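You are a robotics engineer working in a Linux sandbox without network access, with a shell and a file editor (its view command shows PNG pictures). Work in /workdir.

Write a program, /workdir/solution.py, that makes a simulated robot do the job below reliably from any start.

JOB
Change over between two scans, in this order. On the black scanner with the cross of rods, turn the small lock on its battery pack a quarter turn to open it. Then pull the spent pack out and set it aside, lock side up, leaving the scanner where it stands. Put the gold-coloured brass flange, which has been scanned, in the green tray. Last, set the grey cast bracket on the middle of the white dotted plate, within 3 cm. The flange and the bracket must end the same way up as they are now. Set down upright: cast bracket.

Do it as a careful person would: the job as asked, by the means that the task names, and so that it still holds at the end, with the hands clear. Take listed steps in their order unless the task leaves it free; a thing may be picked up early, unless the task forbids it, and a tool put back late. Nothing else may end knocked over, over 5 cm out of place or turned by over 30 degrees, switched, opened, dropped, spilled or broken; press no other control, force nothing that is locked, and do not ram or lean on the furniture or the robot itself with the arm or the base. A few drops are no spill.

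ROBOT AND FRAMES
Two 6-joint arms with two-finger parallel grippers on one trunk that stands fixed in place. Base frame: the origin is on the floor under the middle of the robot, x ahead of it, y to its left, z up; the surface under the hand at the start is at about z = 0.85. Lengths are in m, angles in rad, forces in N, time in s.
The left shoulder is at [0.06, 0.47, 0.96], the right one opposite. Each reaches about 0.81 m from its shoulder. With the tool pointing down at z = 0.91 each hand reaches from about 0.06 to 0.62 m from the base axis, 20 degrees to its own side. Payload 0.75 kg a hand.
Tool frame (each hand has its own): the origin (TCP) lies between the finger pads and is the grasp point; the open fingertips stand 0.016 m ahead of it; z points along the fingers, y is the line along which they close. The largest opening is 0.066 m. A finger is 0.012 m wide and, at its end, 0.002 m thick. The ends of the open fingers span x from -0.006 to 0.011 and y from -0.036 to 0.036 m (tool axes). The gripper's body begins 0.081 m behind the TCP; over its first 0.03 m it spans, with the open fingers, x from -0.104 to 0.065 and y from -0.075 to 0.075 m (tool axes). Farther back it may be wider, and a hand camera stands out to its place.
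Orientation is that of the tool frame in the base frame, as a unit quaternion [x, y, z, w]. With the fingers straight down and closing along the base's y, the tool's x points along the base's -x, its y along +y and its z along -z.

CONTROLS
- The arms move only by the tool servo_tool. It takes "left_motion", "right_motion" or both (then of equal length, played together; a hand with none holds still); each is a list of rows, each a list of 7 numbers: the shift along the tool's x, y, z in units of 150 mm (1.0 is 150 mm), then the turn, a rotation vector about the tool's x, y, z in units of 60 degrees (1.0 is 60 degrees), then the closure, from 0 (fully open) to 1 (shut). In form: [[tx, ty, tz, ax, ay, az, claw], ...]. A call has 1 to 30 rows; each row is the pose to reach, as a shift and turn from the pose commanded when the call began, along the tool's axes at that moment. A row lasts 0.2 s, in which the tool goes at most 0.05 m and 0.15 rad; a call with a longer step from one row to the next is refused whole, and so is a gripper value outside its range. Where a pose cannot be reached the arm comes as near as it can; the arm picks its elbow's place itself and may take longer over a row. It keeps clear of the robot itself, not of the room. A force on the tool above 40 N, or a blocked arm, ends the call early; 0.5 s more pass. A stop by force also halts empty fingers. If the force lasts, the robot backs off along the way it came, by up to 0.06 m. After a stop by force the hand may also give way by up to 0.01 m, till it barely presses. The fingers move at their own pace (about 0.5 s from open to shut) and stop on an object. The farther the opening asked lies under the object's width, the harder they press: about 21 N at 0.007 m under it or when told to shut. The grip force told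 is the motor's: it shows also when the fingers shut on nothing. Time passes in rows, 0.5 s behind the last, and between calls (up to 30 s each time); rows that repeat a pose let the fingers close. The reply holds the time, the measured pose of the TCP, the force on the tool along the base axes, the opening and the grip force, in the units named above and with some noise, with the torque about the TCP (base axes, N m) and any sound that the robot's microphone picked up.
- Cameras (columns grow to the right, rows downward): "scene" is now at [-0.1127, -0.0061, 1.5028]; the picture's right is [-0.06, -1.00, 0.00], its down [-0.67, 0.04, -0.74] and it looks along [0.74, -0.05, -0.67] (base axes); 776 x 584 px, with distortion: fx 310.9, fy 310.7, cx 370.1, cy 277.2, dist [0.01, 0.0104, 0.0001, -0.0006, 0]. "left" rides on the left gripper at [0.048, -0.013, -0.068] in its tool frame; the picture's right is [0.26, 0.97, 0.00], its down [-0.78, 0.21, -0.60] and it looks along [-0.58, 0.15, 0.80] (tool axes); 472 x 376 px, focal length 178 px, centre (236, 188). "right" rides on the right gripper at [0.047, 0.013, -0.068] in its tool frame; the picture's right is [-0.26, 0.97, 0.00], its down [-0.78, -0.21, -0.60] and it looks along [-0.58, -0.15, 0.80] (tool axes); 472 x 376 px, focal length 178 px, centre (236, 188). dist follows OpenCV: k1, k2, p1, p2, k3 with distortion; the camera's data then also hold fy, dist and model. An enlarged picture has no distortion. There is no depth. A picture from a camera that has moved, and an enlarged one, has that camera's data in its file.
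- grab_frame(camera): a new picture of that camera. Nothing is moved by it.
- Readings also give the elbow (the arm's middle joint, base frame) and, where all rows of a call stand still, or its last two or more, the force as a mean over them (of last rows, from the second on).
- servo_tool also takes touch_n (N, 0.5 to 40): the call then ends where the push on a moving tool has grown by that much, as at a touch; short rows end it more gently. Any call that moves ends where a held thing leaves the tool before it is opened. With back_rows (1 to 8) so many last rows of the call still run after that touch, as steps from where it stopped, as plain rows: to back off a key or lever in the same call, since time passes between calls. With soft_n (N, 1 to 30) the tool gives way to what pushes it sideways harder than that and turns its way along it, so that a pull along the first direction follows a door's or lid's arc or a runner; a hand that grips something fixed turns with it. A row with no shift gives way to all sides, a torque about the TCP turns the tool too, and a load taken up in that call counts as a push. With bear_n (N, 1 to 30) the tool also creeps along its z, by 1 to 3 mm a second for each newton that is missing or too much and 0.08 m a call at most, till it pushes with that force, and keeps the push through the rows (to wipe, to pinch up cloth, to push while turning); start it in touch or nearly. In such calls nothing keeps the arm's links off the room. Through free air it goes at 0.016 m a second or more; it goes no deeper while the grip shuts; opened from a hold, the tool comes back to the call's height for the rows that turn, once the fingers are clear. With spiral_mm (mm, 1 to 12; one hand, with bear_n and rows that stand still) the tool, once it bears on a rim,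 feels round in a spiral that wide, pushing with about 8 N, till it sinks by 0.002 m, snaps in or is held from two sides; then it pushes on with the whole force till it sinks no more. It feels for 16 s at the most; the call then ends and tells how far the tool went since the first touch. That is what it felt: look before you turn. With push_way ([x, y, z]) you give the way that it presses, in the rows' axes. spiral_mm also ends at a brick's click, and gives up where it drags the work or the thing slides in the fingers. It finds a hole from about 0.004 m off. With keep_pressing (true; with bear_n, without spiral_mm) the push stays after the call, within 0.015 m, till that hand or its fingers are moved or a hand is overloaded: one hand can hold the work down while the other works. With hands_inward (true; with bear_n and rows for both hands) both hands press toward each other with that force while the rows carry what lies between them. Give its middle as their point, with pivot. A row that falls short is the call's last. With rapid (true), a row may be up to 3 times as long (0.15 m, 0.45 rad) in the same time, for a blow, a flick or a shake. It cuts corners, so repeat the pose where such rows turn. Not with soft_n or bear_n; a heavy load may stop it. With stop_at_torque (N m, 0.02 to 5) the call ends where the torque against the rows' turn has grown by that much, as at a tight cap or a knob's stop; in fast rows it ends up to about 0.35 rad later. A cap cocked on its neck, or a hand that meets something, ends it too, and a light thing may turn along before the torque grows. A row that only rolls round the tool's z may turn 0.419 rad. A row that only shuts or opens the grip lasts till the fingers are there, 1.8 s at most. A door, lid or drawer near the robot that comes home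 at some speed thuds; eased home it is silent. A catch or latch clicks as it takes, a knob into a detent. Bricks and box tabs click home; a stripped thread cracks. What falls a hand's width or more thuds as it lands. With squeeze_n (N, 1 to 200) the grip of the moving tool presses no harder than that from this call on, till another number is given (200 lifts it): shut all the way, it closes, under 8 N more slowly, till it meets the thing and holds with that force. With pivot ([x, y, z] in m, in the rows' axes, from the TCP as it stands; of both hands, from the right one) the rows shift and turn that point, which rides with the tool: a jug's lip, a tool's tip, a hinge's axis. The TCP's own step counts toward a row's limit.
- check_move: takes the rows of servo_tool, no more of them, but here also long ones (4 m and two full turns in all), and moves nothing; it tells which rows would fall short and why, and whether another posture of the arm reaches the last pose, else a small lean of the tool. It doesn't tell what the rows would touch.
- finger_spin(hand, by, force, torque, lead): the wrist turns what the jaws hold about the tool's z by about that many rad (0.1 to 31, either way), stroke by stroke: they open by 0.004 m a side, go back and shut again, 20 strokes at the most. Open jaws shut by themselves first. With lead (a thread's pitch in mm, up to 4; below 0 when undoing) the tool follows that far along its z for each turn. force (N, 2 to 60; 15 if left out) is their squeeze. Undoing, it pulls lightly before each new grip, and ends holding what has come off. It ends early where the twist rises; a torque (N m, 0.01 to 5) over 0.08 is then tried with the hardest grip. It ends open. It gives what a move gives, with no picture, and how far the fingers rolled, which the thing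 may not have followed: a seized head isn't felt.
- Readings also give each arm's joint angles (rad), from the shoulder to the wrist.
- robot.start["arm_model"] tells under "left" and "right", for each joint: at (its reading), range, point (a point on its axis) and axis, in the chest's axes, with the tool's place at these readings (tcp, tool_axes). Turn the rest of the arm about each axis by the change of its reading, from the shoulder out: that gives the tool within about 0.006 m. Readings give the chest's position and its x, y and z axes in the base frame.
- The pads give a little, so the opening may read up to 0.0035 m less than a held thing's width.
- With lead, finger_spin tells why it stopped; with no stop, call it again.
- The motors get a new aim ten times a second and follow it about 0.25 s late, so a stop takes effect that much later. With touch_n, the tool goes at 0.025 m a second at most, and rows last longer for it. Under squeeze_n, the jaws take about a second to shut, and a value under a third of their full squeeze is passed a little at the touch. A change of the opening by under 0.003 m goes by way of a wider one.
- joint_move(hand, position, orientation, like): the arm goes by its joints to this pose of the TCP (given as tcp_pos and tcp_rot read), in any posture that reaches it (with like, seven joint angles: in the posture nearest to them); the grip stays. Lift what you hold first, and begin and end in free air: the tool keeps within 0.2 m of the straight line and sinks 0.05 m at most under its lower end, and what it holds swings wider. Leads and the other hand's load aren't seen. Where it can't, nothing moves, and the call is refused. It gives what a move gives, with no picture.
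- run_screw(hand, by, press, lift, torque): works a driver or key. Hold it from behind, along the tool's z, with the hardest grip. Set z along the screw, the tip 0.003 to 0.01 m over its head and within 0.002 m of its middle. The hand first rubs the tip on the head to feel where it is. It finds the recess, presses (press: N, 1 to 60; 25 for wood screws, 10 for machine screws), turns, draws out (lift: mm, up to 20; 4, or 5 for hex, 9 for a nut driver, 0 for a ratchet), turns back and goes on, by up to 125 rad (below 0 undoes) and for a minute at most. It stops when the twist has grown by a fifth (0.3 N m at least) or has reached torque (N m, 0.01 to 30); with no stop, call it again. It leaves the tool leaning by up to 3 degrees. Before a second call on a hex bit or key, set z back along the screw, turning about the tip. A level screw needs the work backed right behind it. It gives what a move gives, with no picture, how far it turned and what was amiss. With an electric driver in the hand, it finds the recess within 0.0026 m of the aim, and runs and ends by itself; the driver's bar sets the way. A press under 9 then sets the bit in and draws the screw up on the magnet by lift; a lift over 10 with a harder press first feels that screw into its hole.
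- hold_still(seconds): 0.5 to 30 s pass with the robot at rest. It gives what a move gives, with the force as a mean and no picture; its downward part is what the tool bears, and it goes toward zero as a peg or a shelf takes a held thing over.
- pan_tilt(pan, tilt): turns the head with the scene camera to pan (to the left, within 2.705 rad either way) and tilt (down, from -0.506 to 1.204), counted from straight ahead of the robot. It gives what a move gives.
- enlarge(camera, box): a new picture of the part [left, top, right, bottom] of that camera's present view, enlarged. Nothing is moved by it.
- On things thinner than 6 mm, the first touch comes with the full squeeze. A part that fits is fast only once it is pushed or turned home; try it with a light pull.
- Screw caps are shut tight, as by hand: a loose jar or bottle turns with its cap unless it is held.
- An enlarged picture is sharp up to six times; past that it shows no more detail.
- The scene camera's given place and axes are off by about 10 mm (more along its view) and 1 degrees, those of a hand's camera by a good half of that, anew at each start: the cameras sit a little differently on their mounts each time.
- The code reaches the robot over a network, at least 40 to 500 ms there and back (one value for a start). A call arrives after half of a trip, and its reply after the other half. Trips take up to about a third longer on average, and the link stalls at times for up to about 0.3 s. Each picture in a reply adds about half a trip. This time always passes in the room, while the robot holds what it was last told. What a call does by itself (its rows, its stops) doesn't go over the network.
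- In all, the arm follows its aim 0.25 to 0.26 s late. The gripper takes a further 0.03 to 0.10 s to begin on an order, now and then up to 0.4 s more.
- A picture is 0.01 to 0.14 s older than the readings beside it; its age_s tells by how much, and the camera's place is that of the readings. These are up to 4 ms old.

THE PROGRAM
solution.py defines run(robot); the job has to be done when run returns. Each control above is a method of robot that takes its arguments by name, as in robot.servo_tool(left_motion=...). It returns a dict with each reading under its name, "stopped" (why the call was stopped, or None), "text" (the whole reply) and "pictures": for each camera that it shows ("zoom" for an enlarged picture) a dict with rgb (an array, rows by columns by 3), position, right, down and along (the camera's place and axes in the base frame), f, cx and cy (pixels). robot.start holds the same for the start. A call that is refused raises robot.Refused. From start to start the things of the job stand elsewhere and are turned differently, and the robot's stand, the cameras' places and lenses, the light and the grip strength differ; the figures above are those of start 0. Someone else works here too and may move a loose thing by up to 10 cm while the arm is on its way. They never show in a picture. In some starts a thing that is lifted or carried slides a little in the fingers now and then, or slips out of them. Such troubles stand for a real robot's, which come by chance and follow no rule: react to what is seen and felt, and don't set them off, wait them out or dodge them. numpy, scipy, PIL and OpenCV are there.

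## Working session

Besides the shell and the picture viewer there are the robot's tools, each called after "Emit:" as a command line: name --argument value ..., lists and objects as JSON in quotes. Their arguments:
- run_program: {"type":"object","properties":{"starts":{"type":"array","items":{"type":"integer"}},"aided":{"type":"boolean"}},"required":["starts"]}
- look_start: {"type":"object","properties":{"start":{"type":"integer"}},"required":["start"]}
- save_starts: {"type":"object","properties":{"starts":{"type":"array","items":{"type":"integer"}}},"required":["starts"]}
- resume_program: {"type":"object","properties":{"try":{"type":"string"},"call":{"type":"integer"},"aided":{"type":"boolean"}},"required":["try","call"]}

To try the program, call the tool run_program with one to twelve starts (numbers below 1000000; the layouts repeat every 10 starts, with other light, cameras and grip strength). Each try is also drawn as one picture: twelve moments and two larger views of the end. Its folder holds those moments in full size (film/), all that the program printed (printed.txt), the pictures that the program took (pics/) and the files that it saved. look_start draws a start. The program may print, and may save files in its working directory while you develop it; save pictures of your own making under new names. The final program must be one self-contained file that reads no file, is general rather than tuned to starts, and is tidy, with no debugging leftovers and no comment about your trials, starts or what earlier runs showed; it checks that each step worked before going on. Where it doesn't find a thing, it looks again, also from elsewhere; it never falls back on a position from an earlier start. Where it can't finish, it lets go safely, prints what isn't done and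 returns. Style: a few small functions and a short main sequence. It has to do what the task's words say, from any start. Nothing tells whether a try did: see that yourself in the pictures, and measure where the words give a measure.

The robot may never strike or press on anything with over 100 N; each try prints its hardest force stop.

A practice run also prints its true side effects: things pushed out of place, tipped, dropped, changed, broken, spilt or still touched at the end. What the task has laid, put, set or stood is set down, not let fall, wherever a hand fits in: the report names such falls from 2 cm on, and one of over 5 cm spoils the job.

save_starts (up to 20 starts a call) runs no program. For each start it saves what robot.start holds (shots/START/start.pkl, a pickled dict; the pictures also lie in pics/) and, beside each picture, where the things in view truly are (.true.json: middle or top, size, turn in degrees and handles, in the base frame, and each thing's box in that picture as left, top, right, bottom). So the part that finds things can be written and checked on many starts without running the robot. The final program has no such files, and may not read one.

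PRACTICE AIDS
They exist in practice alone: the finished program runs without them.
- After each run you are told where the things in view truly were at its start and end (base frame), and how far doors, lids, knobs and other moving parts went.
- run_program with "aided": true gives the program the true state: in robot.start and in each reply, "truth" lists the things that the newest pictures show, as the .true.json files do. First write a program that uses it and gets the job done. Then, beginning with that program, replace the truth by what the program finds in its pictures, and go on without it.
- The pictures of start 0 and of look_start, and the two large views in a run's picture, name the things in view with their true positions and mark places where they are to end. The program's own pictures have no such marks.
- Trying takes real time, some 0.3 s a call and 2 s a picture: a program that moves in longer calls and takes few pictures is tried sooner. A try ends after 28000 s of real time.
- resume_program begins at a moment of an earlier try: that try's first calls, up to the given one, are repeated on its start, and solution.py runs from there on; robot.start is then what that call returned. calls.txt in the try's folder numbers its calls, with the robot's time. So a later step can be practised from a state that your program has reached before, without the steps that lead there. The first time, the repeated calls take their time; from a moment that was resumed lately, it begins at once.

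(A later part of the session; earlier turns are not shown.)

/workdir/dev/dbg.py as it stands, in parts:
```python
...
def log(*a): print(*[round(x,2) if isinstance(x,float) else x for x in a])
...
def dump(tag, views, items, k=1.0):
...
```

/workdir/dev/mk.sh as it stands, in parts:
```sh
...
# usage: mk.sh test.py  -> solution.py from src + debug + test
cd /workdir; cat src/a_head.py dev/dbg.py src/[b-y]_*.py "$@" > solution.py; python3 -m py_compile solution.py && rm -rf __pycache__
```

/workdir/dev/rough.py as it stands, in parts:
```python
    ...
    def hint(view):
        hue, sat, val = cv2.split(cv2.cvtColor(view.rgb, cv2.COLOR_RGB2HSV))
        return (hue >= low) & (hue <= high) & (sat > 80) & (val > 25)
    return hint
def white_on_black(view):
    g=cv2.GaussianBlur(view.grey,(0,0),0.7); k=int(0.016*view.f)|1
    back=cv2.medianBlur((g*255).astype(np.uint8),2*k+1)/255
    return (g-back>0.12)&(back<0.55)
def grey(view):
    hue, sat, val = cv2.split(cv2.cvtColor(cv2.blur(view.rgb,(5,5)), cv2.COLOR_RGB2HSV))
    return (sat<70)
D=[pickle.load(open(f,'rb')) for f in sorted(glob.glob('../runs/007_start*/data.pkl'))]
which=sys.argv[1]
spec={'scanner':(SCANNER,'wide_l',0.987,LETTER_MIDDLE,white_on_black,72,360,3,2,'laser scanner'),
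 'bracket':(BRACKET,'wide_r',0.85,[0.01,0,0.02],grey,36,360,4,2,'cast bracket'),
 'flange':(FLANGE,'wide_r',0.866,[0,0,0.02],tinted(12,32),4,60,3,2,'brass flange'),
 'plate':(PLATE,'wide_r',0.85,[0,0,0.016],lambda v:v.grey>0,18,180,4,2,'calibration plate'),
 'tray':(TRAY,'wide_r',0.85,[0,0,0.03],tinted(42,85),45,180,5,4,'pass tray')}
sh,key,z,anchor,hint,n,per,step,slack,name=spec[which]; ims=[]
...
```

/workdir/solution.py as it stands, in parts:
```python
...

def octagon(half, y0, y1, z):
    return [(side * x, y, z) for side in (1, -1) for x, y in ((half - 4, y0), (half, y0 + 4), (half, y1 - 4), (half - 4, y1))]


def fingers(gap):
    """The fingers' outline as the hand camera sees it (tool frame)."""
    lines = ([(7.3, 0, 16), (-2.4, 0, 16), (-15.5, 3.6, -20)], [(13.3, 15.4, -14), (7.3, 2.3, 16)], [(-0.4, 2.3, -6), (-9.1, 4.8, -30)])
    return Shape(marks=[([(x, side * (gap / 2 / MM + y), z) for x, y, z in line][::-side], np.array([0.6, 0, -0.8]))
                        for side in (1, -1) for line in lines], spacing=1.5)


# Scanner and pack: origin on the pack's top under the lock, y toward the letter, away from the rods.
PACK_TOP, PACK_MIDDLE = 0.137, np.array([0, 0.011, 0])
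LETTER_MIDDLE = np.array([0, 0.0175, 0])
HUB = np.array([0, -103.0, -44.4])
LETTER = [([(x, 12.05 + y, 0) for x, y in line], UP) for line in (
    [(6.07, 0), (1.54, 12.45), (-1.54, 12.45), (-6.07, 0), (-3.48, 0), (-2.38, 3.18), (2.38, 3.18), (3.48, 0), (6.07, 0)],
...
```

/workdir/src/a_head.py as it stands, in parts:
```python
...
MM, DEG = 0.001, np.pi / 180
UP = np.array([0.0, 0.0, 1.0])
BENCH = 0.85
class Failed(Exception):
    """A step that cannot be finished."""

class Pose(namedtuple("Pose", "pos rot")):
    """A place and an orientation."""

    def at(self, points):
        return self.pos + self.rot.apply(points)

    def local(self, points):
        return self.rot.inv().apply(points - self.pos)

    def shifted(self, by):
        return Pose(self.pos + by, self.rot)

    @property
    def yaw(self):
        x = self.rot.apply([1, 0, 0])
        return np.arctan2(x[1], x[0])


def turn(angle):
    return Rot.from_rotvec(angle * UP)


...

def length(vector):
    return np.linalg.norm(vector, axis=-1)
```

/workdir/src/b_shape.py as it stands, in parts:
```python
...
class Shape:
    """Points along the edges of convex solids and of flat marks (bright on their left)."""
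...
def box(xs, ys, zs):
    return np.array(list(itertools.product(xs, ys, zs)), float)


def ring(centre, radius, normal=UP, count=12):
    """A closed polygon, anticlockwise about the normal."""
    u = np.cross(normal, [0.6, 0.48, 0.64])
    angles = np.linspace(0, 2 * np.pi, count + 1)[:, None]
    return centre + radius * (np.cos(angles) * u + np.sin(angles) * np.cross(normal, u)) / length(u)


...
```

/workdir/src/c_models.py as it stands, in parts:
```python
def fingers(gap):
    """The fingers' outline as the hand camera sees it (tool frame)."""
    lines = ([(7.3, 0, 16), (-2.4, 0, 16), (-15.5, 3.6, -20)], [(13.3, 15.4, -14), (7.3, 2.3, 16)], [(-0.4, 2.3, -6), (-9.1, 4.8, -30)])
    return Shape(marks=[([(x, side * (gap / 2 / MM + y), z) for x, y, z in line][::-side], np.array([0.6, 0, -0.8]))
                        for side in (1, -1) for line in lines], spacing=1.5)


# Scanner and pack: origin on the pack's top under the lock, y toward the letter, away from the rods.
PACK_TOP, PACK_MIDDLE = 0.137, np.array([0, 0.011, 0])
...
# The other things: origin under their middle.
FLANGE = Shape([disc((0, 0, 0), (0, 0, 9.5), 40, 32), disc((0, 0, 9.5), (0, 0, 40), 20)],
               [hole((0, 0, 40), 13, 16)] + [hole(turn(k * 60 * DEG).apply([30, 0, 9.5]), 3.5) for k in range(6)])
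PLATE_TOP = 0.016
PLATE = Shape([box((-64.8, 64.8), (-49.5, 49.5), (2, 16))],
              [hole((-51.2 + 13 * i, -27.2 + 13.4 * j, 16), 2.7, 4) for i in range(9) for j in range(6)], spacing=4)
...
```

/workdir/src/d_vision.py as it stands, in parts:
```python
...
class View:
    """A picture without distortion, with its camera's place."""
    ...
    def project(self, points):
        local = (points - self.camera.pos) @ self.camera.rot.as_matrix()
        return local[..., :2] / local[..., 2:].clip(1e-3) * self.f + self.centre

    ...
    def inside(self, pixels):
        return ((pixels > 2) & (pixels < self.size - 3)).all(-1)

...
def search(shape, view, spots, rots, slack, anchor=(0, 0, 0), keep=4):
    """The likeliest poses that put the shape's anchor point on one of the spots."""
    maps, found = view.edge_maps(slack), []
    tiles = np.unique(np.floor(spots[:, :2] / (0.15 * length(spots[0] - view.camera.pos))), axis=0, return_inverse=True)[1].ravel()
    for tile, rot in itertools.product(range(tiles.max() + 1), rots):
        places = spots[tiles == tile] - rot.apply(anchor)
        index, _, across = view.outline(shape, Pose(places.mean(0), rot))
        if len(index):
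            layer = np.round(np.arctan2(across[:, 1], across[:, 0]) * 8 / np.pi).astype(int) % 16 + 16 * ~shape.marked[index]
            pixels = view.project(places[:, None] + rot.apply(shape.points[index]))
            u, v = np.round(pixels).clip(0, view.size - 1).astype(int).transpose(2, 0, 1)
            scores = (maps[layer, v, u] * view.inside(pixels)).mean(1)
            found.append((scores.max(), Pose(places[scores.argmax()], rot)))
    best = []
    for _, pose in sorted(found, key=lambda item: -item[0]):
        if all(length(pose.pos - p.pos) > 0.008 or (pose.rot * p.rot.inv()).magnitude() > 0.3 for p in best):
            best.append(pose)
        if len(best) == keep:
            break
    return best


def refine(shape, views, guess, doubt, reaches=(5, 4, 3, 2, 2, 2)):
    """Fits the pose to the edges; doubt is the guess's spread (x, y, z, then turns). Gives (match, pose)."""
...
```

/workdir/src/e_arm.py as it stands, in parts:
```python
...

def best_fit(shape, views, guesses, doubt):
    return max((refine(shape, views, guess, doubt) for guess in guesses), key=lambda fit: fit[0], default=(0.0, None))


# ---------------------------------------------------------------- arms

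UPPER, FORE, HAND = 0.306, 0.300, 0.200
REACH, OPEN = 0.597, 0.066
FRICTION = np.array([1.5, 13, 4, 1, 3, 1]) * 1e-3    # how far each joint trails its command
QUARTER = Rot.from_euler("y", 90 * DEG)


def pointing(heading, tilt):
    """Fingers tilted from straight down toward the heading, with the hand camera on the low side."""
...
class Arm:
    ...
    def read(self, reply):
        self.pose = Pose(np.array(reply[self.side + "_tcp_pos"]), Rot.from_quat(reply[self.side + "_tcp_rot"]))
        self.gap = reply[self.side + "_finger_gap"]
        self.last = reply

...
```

View /workdir/pics/m.png

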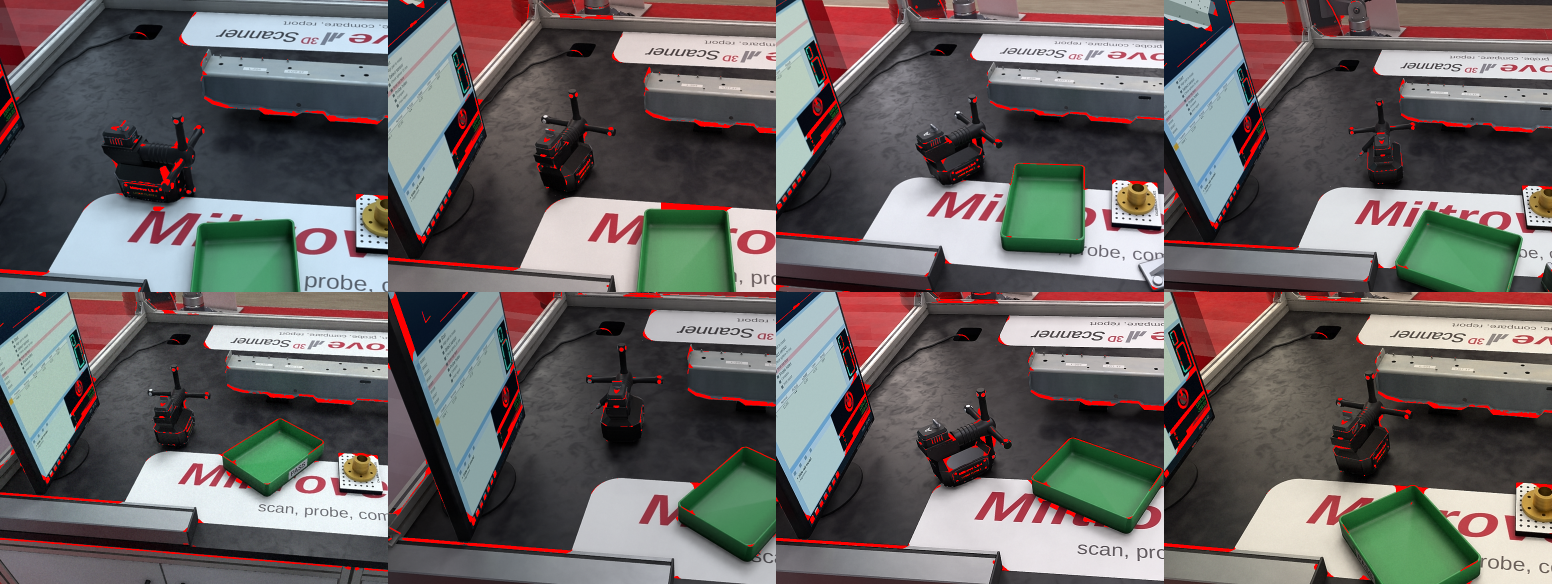

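```bash
cd /workdir && python3 - <<'EOF'
s=open('src/d_vision.py').read()
old=s[s.index("        if len(index):\n            layer"):s.index("    best = []\n")]
new='''        layer = np.round(np.arctan2(across[:, 1], across[:, 0]) * 8 / np.pi).astype(int) % 16 + 16 * ~shape.marked[index]
        for every, kept in ((len(index) // 40 + 1, 30), (1, 1)):
            pixels = view.project(places[:, None] + rot.apply(shape.points)[index[::every]])
            u, v = np.round(pixels).clip(0, view.size - 1).astype(int).transpose(2, 0, 1)
            scores = (maps[layer[::every], v, u] * view.inside(pixels)).sum(1) / max(len(index), 1)
            places = places[np.argsort(-scores)[:kept]]
        found.append((scores.max(), Pose(places[0], rot)))
'''
s=s.replace(old,new)
s=s.replace("    for tile, rot in itertools.product(range(tiles.max() + 1), rots):","    for tile, rot in itertools.product(set(tiles), rots):")
s=s.replace("(0.15 * length(spots[0] - view.camera.pos))","(0.2 * length(spots[0] - view.camera.pos))")
open('src/d_vision.py','w').write(s)
s=open('dev/rough.py').read()
i=s.index("def white_on_black"); j=s.index("D=[")
s=s[:i]+'''def white_on_black(view):
    size=int(0.014*view.f)
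    back=cv2.morphologyEx(view.grey,cv2.MORPH_OPEN,np.ones((size,size)))
    return (view.grey-back>0.17)&(cv2.blur(view.grey,(3*size,3*size))<0.68)
def grey(view):
    size=int(0.04*view.f)
    busy=cv2.blur(np.hypot(*view.slope),(size,size))>0.005
    return busy&(cv2.cvtColor(cv2.blur(view.rgb,(5,5)), cv2.COLOR_RGB2HSV)[...,1]<80)&(cv2.blur(view.grey,(size,size))>0.42)
'''+s[j:]
s=s.replace("lambda v:v.grey>0,18,180,4,2","grey,18,180,4,2").replace("grey,36,360,4,2","grey,36,360,5,3")
open('dev/rough.py','w').write(s)
EOF
cd dev; for w in scanner tray plate bracket; do echo $w; timeout 130 python3 rough.py $w | cut -c1-100; done
```

```text
scanner
1415 1.6 0.0 0.74 d23 a1 | 0.29 d99 a-129 | 0.33 d36 a13 | 0.31 d108 a-133 | 0.28 d56 a20 | 0.12 d38
1826 1.6 0.0 0.69 d10 a0 | 0.28 d121 a-59 | 0.33 d60 a15 | 0.29 d105 a-54 | 0.35 d72 a-60 | 0.36 d53
1731 1.4 0.0 0.55 d18 a0 | 0.23 d147 a-133 | 0.30 d161 a-140 | 0.32 d123 a157 | 0.27 d163 a147 | 0.2
2182 1.6 0.0 0.80 d15 a1 | 0.46 d2 a8 | 0.43 d32 a-6 | 0.33 d60 a-106 | 0.39 d166 a89 | 0.34 d25 a99
2934 1.6 0.0 0.76 d36 a0 | 0.34 d33 a9 | 0.34 d86 a123 | 0.26 d103 a127 | 0.32 d204 a104 | 0.30 d100
2167 1.4 0.0 0.76 d15 a0 | 0.40 d48 a9 | 0.43 d42 a3 | 0.42 d34 a-4 | 0.30 d72 a-100 | 0.24 d97 a98
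3711 1.7 0.0 0.72 d14 a0 | 0.57 d217 a179 | 0.31 d46 a-12 | 0.20 d88 a-178 | 0.24 d143 a161 | 0.30 d
1718 1.4 0.0 0.80 d2 a0 | 0.51 d5 a1 | 0.39 d43 a-63 | 0.34 d30 a12 | 0.23 d92 a99 | 0.30 d97 a125
tray
1691 1.0 0.1 0.64 d17 a0 | 0.38 d19 a-1 | 0.23 d35 a-7 | 0.28 d42 a89 | 0.26 d12 a6 | 0.22 d27 a-10
1545 1.0 0.1 0.64 d4 a0 | 0.37 d54 a-4 | 0.37 d48 a-89 | 0.31 d55 a89 | 0.22 d54 a-13 | 0.37 d43 a0
1870 0.9 0.1 0.61 d7 a0 | 0.40 d36 a1 | 0.55 d8 a-2 | 0.36 d33 a-2 | 0.38 d42 a88 | 0.37 d40 a-89
1688 0.9 0.1 0.60 d5 a1 | 0.42 d15 a1 | 0.27 d42 a9 | 0.26 d19 a-6 | 0.38 d49 a1 | 0.25 d45 a-73
1945 1.0 0.1 0.63 d43 a0 | 0.36 d8 a1 | 0.33 d27 a12 | 0.31 d15 a14 | 0.39 d28 a-5 | 0.28 d15 a-15
1915 0.9 0.1 0.66 d15 a0 | 0.46 d45 a0 | 0.31 d17 a-5 | 0.26 d20 a11 | 0.31 d24 a-89 | 0.35 d69 a-89
1937 0.9 0.1 0.70 d20 a0 | 0.53 d20 a3 | 0.47 d22 a0 | 0.26 d37 a-78 | 0.43 d21 a-88 | 0.38 d20 a-89
1729 0.9 0.1 0.61 d2 a0 | 0.36 d13 a-4 | 0.24 d32 a8 | 0.35 d51 a89 | 0.28 d122 a-2 | 0.20 d126 a42
plate
11922 2.2 0.1 0.33 d46 a0 | 0.26 d40 a89 | 0.20 d36 a-80 | 0.21 d54 a8 | 0.16 d395 a32 | 0.18 d377 a
14333 2.4 0.1 0.26 d619 a1 | 0.26 d613 a7 | 0.24 d620 a-9 | 0.25 d634 a14 | 0.25 d624 a0 | 0.27 d632
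20331 2.9 0.1 0.30 d517 a-40 | 0.27 d517 a-51 | 0.29 d535 a49 | 0.26 d546 a-28 | 0.27 d512 a-39 | 0.
17068 2.9 0.1 0.28 d470 a12 | 0.33 d29 a-89 | 0.23 d478 a-4 | 0.23 d463 a17 | 0.33 d48 a-88 | 0.23 d
22770 3.5 0.1 0.29 d4 a88 | 0.24 d14 a-81 | 0.22 d625 a1 | 0.22 d622 a88 | 0.22 d22 a-4 | 0.21 d51 a
12481 1.9 0.1 0.29 d16 a0 | 0.30 d68 a0 | 0.28 d29 a89 | 0.22 d7 a-79 | 0.23 d30 a8 | 0.23 d70 a-6
17550 2.4 0.1 0.30 d580 a-50 | 0.29 d595 a48 | 0.28 d600 a38 | 0.25 d609 a-38 | 0.26 d592 a69 | 0.24
15491 2.3 0.1 0.27 d510 a2 | 0.27 d505 a9 | 0.28 d492 a-10 | 0.25 d520 a-7 | 0.24 d479 a-20 | 0.24 d
bracket
7532 4.0 0.2 0.63 d9 a1 | 0.54 d181 a152 | 0.52 d196 a-117 | 0.39 d186 a160 | 0.42 d184 a-27 | 0.34 
9196 5.1 0.2 0.63 d4 a0 | 0.43 d131 a38 | 0.40 d733 a137 | 0.42 d126 a28 | 0.38 d122 a17 | 0.40 d767
12951 5.9 0.2 0.67 d11 a0 | 0.56 d150 a154 | 0.57 d167 a-116 | 0.42 d147 a165 | 0.42 d631 a-74 | 0.4
10799 5.5 0.2 0.69 d5 a0 | 0.47 d170 a-15 | 0.43 d173 a-31 | 0.47 d640 a75 | 0.54 d192 a65 | 0.45 d6
14610 6.6 0.2 0.71 d38 a0 | 0.53 d181 a-61 | 0.48 d193 a-49 | 0.56 d211 a32 | 0.46 d180 a120 | 0.43 
7963 4.6 0.2 0.64 d15 a0 | 0.47 d185 a6 | 0.38 d184 a16 | 0.46 d196 a96 | 0.30 d178 a-163 | 0.31 d20
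11192 4.4 0.1 0.72 d23 a0 | 0.46 d245 a88 | 0.46 d242 a77 | 0.50 d703 a176 | 0.43 d835 a-163 | 0.49 
9851 4.2 0.1 0.75 d5 a0 | 0.49 d127 a90 | 0.46 d663 a-158 | 0.42 d653 a173 | 0.42 d644 a-78 | 0.39 d
```

View /workdir/pics/m.png

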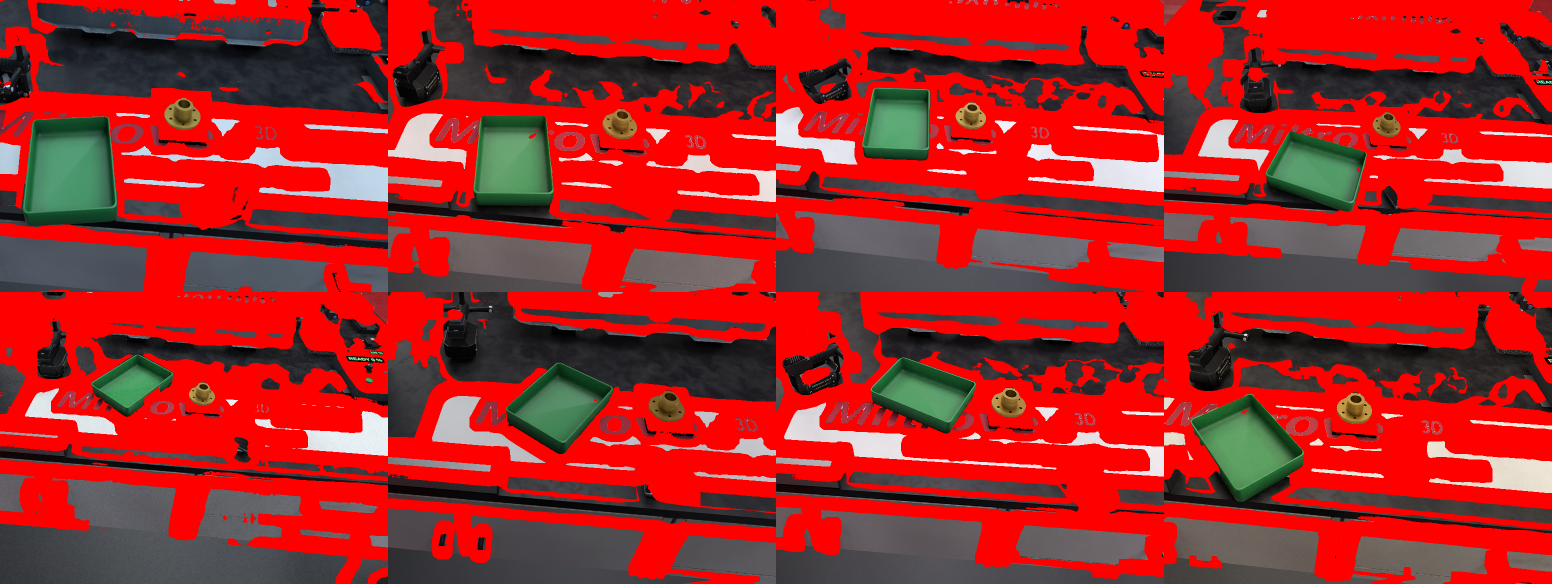

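```bash
cd /workdir && python3 - <<'EOF'
s=open('src/a_head.py').read()
s=s.replace('''class Pose(''','''class Slipped(Exception):
    """The held thing has left the fingers."""


class Pose(''')
s=s.replace('''def length(vector):
    return np.linalg.norm(vector, axis=-1)
''','''def length(vector):
    return np.linalg.norm(vector, axis=-1)


def bearing(vector):
    return np.arctan2(vector[1], vector[0])


def lattice(centre, half, step):
    """Points that fill a box."""
    axes = [np.linspace(-h, h, int(2 * h / step + 1.5)) for h in half]
    return centre + np.stack(np.meshgrid(*axes), -1).reshape(-1, 3)
''')
s=s.replace('''        x = self.rot.apply([1, 0, 0])
        return np.arctan2(x[1], x[0])
''','''        return bearing(self.rot.apply([1, 0, 0]))

    @property
    def axis(self):
        return self.rot.apply(UP)
''')
open('src/a_head.py','w').write(s)

s=open('src/c_models.py').read()
i=s.index("# Scanner and pack"); j=s.index("FLANGE = ")
s=s[:i]+'''def octagon(half, y0, y1, z):
    return [(side * x, y, z) for side in (1, -1) for x, y in ((half - 4, y0), (half, y0 + 4), (half, y1 - 4), (half - 4, y1))]


# Scanner and pack: origin on the pack's top under the lock, y toward the letter A and away from the rods.
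LETTER = [([(x, 12.05 + y, 0) for x, y in line], UP) for line in (
    [(6.07, 0), (1.54, 12.45), (-1.54, 12.45), (-6.07, 0), (-3.48, 0), (-2.38, 3.18), (2.38, 3.18), (3.48, 0), (6.07, 0)],
    [(1.78, 5.14), (-1.78, 5.14), (0, 10.53), (1.78, 5.14)])]
DOTS = [(ring((0, -103, -44.4) + 79 * rod + 8.4 * face, 5.1, face, 8), face) for rod in np.array([(1, 0, 0), (-1, 0, 0), UP])
        for face in np.array([(0, 1, 0), (0, -1, 0), np.cross(rod, (0, 1, 0)), np.cross((0, 1, 0), rod)], float)]
SCANNER_EDGES = Shape(marks=LETTER + DOTS, spacing=2)
PACK_EDGES = Shape([octagon(15, -11.2, 33.4, 0) + octagon(18.3, -14.4, 36.1, -7) + octagon(18.3, -14.4, 36.1, -30)], LETTER * 3, spacing=4)
WING_EDGES = Shape([box((-9.8, 9.8), (-1.8, 1.8), (1.8, 12))], spacing=1)

# The other things: origin under their middle.
'''+s[j:]
for n in ("FLANGE","PLATE","BRACKET","TRAY"): s=s.replace("\n"+n+" = Shape","\n"+n+"_EDGES = Shape")
s=s.replace("PLATE_TOP = 0.016\n","")
open('src/c_models.py','w').write(s)

s=open('src/e_arm.py').read()
s=s[s.index("\n\n# ------"):]
open('src/e_arm.py','w').write(s)
s=open('src/d_vision.py').read()
s+='''

def best_fit(shape, views, guesses, doubt):
    return max((refine(shape, views, guess, doubt) for guess in guesses), key=lambda fit: fit[0], default=(0.0, None))


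def enlarged(robot, camera, whole, point, focal, mount):
    """A closer picture round the point, with about this focal length."""
    half = whole.size / np.clip(focal / whole.f, 1.05, 6) / 2
    middle = np.clip(whole.project(point), half, whole.size - half)
    reply = robot.enlarge(camera=camera, box=[int(v) for v in (*(middle - half), *(middle + half))])
    return View(reply["pictures"]["zoom"], mount)
'''
open('src/d_vision.py','w').write(s)
EOF
cat > src/e_things.py <<'EOF'


# ---------------------------------------------------------------- the things

def tinted(low, high):
    return lambda view: cv2.inRange(cv2.cvtColor(view.rgb, cv2.COLOR_RGB2HSV), (low, 80, 25), (high, 255, 255)) > 0


def white_on_dark(view):
    size = int(0.014 * view.f)
    ground = cv2.morphologyEx(view.grey, cv2.MORPH_OPEN, np.ones((size, size)))
    return (view.grey - ground > 0.15) & (cv2.blur(view.grey, (3 * size,) * 2) < 0.72)


def near_edges(view):
    return cv2.blur(np.hypot(*view.slope), (int(0.04 * view.f),) * 2) > 0.005


class Thing(namedtuple("Thing", "name edges level anchor hint yaws boxes")):
    """level: height of its origin over the bench; hint: marks the pixels that may show its anchor point;
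    yaws: the turns to try; boxes: the room that it takes (x, y and z ranges)."""

    def __hash__(self):
        return hash(self.name)

    def __eq__(self, other):
        return self is other


def thing(name, edges, level, anchor, hint, yaws, *boxes):
    return Thing(name, edges, level * MM, np.array(anchor) * MM, hint, [turn(a * DEG) for a in yaws], np.array(boxes) * MM)


SCANNER = thing("scanner", SCANNER_EDGES, 137, (0, 17, 0), white_on_dark, range(0, 360, 5),
                [(-87, 87), (-120, 40), (-137, -25)], [(-10, 10), (-113, -93), (-25, 43)])
PACK = thing("battery pack", PACK_EDGES, 30, (0, 17, 0), white_on_dark, range(0, 360, 10), [(-19, 19), (-15, 36), (-30, 12)])
FLANGE = thing("flange", FLANGE_EDGES, 8, (0, 0, 20), tinted(12, 32), range(0, 60, 15), [(-40, 40), (-40, 40), (0, 40)])
PLATE = thing("plate", PLATE_EDGES, 0, (0, 0, 16), near_edges, range(0, 180, 6), [(-65, 65), (-50, 50), (0, 16)])
BRACKET = thing("bracket", BRACKET_EDGES, 0, (10, 0, 20), near_edges, range(0, 360, 10), [(-45, 45), (-30, 30), (0, 64)])
TRAY = thing("tray", TRAY_EDGES, 0, (0, 0, 30), tinted(42, 85), range(0, 180, 4), [(-110, 110), (-80, 80), (0, 4)],
             *([(s * 108 - 2, s * 108 + 2), (-80, 80), (0, 43)] for s in (1, -1)),
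             *([(-110, 110), (s * 78 - 2, s * 78 + 2), (0, 43)] for s in (1, -1)))


class Head:
    """The scene camera."""

    SECTORS = (0.58, 0.25, BENCH), (0.45, -0.2, BENCH), (0.5, 0.03, BENCH)
    DOUBT = [10 * MM, 10 * MM, 7 * MM, DEG, DEG, 4 * DEG]

    def __init__(self, robot):
        self.robot, self.mount = robot, Pose(np.zeros(3), Rot.identity())

    def face(self, pan):
        self.robot.pan_tilt(pan=pan, tilt=0.7)
        self.robot.hold_still(seconds=0.5)
        self.whole = self.robot.grab_frame(camera="scene")["pictures"]["scene"]

    def view(self, point, focal):
        return enlarged(self.robot, "scene", View(self.whole), point, focal, self.mount)

    def find(self, thing, centre, half):
        """Looks for the thing within half of the centre, and takes a closer look at what seems to be it."""
        centre = np.array([*centre[:2], BENCH + thing.level + thing.anchor[2]])
        view = self.view(centre, 850)
        spots = lattice(centre, (half, half, 0), 3.5 * MM)
        spots = spots[view.inside(view.project(spots)) & (spots[:, 0] > 0.2)]
        u, v = view.project(spots).round().astype(int).T
        spots = spots[ndimage.binary_dilation(thing.hint(view))[v, u]]
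        guesses = search(thing.edges, view, spots, thing.yaws, 3, thing.anchor, keep=8) if len(spots) else []
        rough = sorted((refine(thing.edges, [view], guess, self.DOUBT) for guess in guesses), key=lambda fit: -fit[0])
        best = 0.0, None
        for match, pose in rough[:3]:
            if match > 0.33 and best[0] < 0.55:
                close = self.view(pose.at(thing.anchor), 150 / np.ptp(thing.edges.points, axis=0).max() + 400)
                fit = refine(thing.edges, [close], pose, self.DOUBT, (7, 5, 4, 3, 2, 2))
                log("  head", thing.name, match, fit[0], fit[1].pos / MM, fit[1].yaw / DEG)
                best = max(best, fit, key=lambda fit: fit[0])
        dump("head_" + thing.name, [view], [(thing.edges, best[1])])
        return Pose(best[1].pos, turn(best[1].yaw)) if best[0] > 0.4 else None

    def agree(self, seen, exact):
        """Corrects the camera's aim by a point that a hand has measured."""
        camera = View(self.whole, self.mount).camera
        seen, exact = (camera.local(point) / length(camera.local(point)) for point in (seen, exact))
        self.mount = Pose(self.mount.pos, self.mount.rot * Rot.from_rotvec(np.cross(seen, exact)))
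        log("  head mount", self.mount.rot.as_rotvec() / DEG)
EOF
git mv 2>/dev/null; mv src/e_arm.py src/f_arm.py
cat > src/f_arm.py <<'EOF'


# ---------------------------------------------------------------- arms

UPPER, FORE, HAND = 0.306, 0.300, 0.200             # link lengths
REACH, OPEN = 0.592, 0.066                          # shoulder to wrist, finger gap
HIGH = BENCH + 0.24                                 # the hands travel above everything on the bench
FRICTION = np.array([1.5, 13, 4, 1, 3, 1]) * 1e-3   # how far each joint trails its command
QUARTER = Rot.from_euler("y", 90 * DEG)


def pointing(heading, tilt):
    """Fingers tilted from straight down toward the heading, with the hand camera on the low side."""
    return Rot.from_euler("ZY", [heading, np.pi - tilt])


class Arm:
    """One arm; its commands allow for the sag and the friction of its joints."""

    def __init__(self, robot, side):
        self.robot, self.side = robot, side
        self.shoulder = np.array([0.06, 0.47 if side == "left" else -0.47, 0.96])
        self.read(robot.start)
        self.command, self.heading, self.claw = self.pose, np.zeros(6), 0.0
        self.mount, self.held = None, 0.0

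    def read(self, reply):
        self.pose = Pose(np.array(reply[self.side + "_tcp_pos"]), Rot.from_quat(reply[self.side + "_tcp_rot"]))
        self.gap = reply[self.side + "_finger_gap"]
        self.last = reply  # debug

    def wrist(self, pose):
        return pose.pos - HAND * pose.axis - self.shoulder

    def joints(self, pose):
        wrist = self.wrist(pose)
        bend = np.arccos(min((wrist @ wrist - UPPER ** 2 - FORE ** 2) / (2 * UPPER * FORE), 0.9999))
        dip = -np.arctan2(wrist[2], length(wrist[:2])) - np.arctan2(FORE * np.sin(bend), UPPER + FORE * np.cos(bend))
        hand = Rot.from_euler("ZY", [bearing(wrist), dip + bend]).inv() * pose.rot * QUARTER.inv()
        return np.r_[bearing(wrist), dip, bend, hand.as_euler("XYX")]

    def tool(self, q):
        upper, fore = Rot.from_euler("ZY", q[:2]), Rot.from_euler("ZY", [q[0], q[1] + q[2]])
        rot = fore * Rot.from_euler("XYX", q[3:]) * QUARTER
        return Pose(self.shoulder + upper.apply([UPPER, 0, 0]) + fore.apply([FORE, 0, 0]) + rot.apply([0, 0, HAND]), rot)

    def within_reach(self, pose):
        """The pose, drawn back toward the shoulder if it is too far."""
        wrist = self.wrist(pose)
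        return pose.shifted(wrist * [1, 1, 0] * min(0, np.sqrt(REACH ** 2 - wrist[2] ** 2) / length(wrist[:2]) - 1))

    def play(self, poses):
        """Commands the poses one after the other. Gives why it stopped early, or None."""
        for first in range(0, len(poses), 30):
            part = poses[first:first + 30]
            rows = [[*(self.command.local(p.pos) / 0.15), *((self.command.rot.inv() * p.rot).as_rotvec() / (60 * DEG)), self.claw] for p in part]
            reply = self.robot.servo_tool(**{self.side + "_motion": np.array(rows).tolist()})
            self.read(reply)
            self.command = part[-1]
            if reply["stopped"]:
                log("STOP", reply["stopped"], reply[self.side + "_wrist_force"], self.gap, self.pose.pos / MM)
                self.command, self.heading = self.pose, np.zeros(6)
            if self.gap < 0.7 * self.held:
                self.held = 0.0
                raise Slipped
            if reply["stopped"]:
                return reply["stopped"]

    def drive(self, changes, pace):
        """Turns the joints by one change after the other; a pace of 1 is about 0.2 m/s."""
        aim, poses = self.joints(self.command), []
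        for change in changes:
            heading = np.where(abs(change) > 0.002, np.sign(change), self.heading * (change != 0))
            for step, speed in (((heading - self.heading) * FRICTION, 1.0), (change, pace)):
                probe = [self.tool(aim + step * k / 4) for k in range(5)]
                size = max(max(length(a.pos - b.pos) / 0.04, (a.rot * b.rot.inv()).magnitude() / 0.13) for a, b in zip(probe, probe[1:]))
                count = int(np.ceil(4 * size / speed - 1e-6))
                poses += [self.tool(aim + step * (k + 1) / count) for k in range(count)]
                aim = aim + step
            self.heading = heading
        return self.play(poses + [self.tool(aim)])

    def move(self, *targets, pace=1.0):
        """Goes through the targets. The joints' friction can pass for a push, so one stop isn't the end."""
        path = np.array([self.joints(target) for target in targets])
        for _ in range(3):
            stop = self.drive(np.diff([self.joints(self.pose), *path], axis=0), pace)
            if not stop:
                return
            path, pace = path[length(path - self.joints(self.pose)).argmin():], pace / 2
        raise Failed(f"the {self.side} arm is held up: {stop}")

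    def settle(self, target, within=2 * MM, pace=0.5, tries=5):
        """Goes to the target; what is left is made up without the shoulder, which sticks the most."""
        self.move(target, pace=pace)
        free = np.eye(6)[[0, 2, 4]]
        for _ in range(tries):
            q, miss = self.joints(self.pose), target.pos - self.pose.pos
            if length(miss) < within:
                break
            rates = np.column_stack([(self.tool(q + 1e-3 * joint).pos - self.tool(q).pos) / 1e-3 for joint in free])
            self.drive([np.linalg.solve(rates, miss) @ free if length(miss) < 8 * MM else self.joints(target) - q], pace)
        log("  settle", (self.pose.pos - target.pos) / MM, (self.pose.rot * target.rot.inv()).as_rotvec() / DEG)

    def travel(self, target):
        """Goes up, across and down to the target."""
        self.move(*(self.within_reach(p.shifted(UP * max(0, HIGH - p.pos[2]))) for p in (self.pose, target)), target)

    def stand(self, heading, out, tilt=0.0):
        return Pose(self.shoulder + turn(heading).apply([out, 0, 0.17]), pointing(heading, tilt))

    def park(self):
        """Draws the hand in, and only then swings it: the left one may begin behind the monitor."""
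        drawn_in = self.stand(self.joints(self.pose)[0], 0.15)
        self.travel(drawn_in)
        self.move(self.stand(-55 * DEG if self.side == "left" else 0.0, 0.15))

    def open(self, gap=OPEN):
        self.claw, self.held = 1 - gap / OPEN, 0.0
        self.play([self.command] * 3)

    def shut(self):
        self.claw = 1.0
        for _ in range(2):
            if not self.play([self.command] * 3):
                break
        self.held = self.gap
        return self.gap

    def picture(self):
        return View(self.robot.grab_frame(camera=self.side)["pictures"][self.side], self.mount)

    def closer(self, whole, point, focal):
        return enlarged(self.robot, self.side, whole, point, focal, self.mount)

    def calibrate(self):
        """Finds how the hand camera sits on its mount, from where it shows the fingers."""
        shape, heading = fingers(self.gap), self.joints(self.pose)[0]
        for tilt in (60, 20, 85):
            self.move(self.stand(heading, 0.3, tilt * DEG))
            whole = self.picture()
            guesses = search(shape, whole, lattice(self.pose.pos, [0.015] * 3, 1.5 * MM), [self.pose.rot], 3)
            views = [whole, self.closer(whole, self.pose.pos, 320)]
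            match, seen = best_fit(shape, views, guesses, [6 * MM] * 3 + [0.6 * DEG] * 3)
            log("fingers", self.side, match)
            if match > 0.42:
                camera, error = whole.camera, self.pose.rot * seen.rot.inv()
                self.mount = Pose(camera.local(self.pose.at(seen.local(camera.pos))), camera.rot.inv() * error * camera.rot)
                log("mount", self.side, self.mount.pos / MM, self.mount.rot.as_rotvec() / DEG)
                return
        raise Failed(f"the {self.side} hand camera doesn't show the fingers")

    def locate(self, thing, guess, half):
        """The upright thing's exact pose as this hand sees it within half of the guess, or None."""
        doubt, whole = [8 * MM] * 3 + [3 * DEG] * 3, self.picture()
        spots = lattice(guess.pos, (half, half, min(half, 0.016)), 2.5 * MM)
        guesses = search(thing.edges, whole, spots, [turn(guess.yaw + k * 4 * DEG) for k in range(-2, 3)], 2)
        _, pose = best_fit(thing.edges, [whole], guesses, doubt)
        close = self.closer(whole, pose.at(thing.anchor), 480 if thing in (SCANNER, PACK) else 260)
        match, pose = refine(thing.edges, [whole, close], pose, doubt)
        lean = Rot.from_rotvec(np.cross(pose.axis, UP))
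        log("  hand", thing.name, match, pose.pos / MM, pose.yaw / DEG, "lean", lean.as_rotvec() / DEG, "off", (pose.pos - guess.pos) / MM)
        dump("hand_" + thing.name, [whole, close], [(thing.edges, pose)])
        if match > 0.33 and lean.magnitude() < 12 * DEG:
            return Pose(self.pose.pos + lean.apply(pose.pos - self.pose.pos), turn(pose.yaw))
EOF
```

```text
(no output)
```

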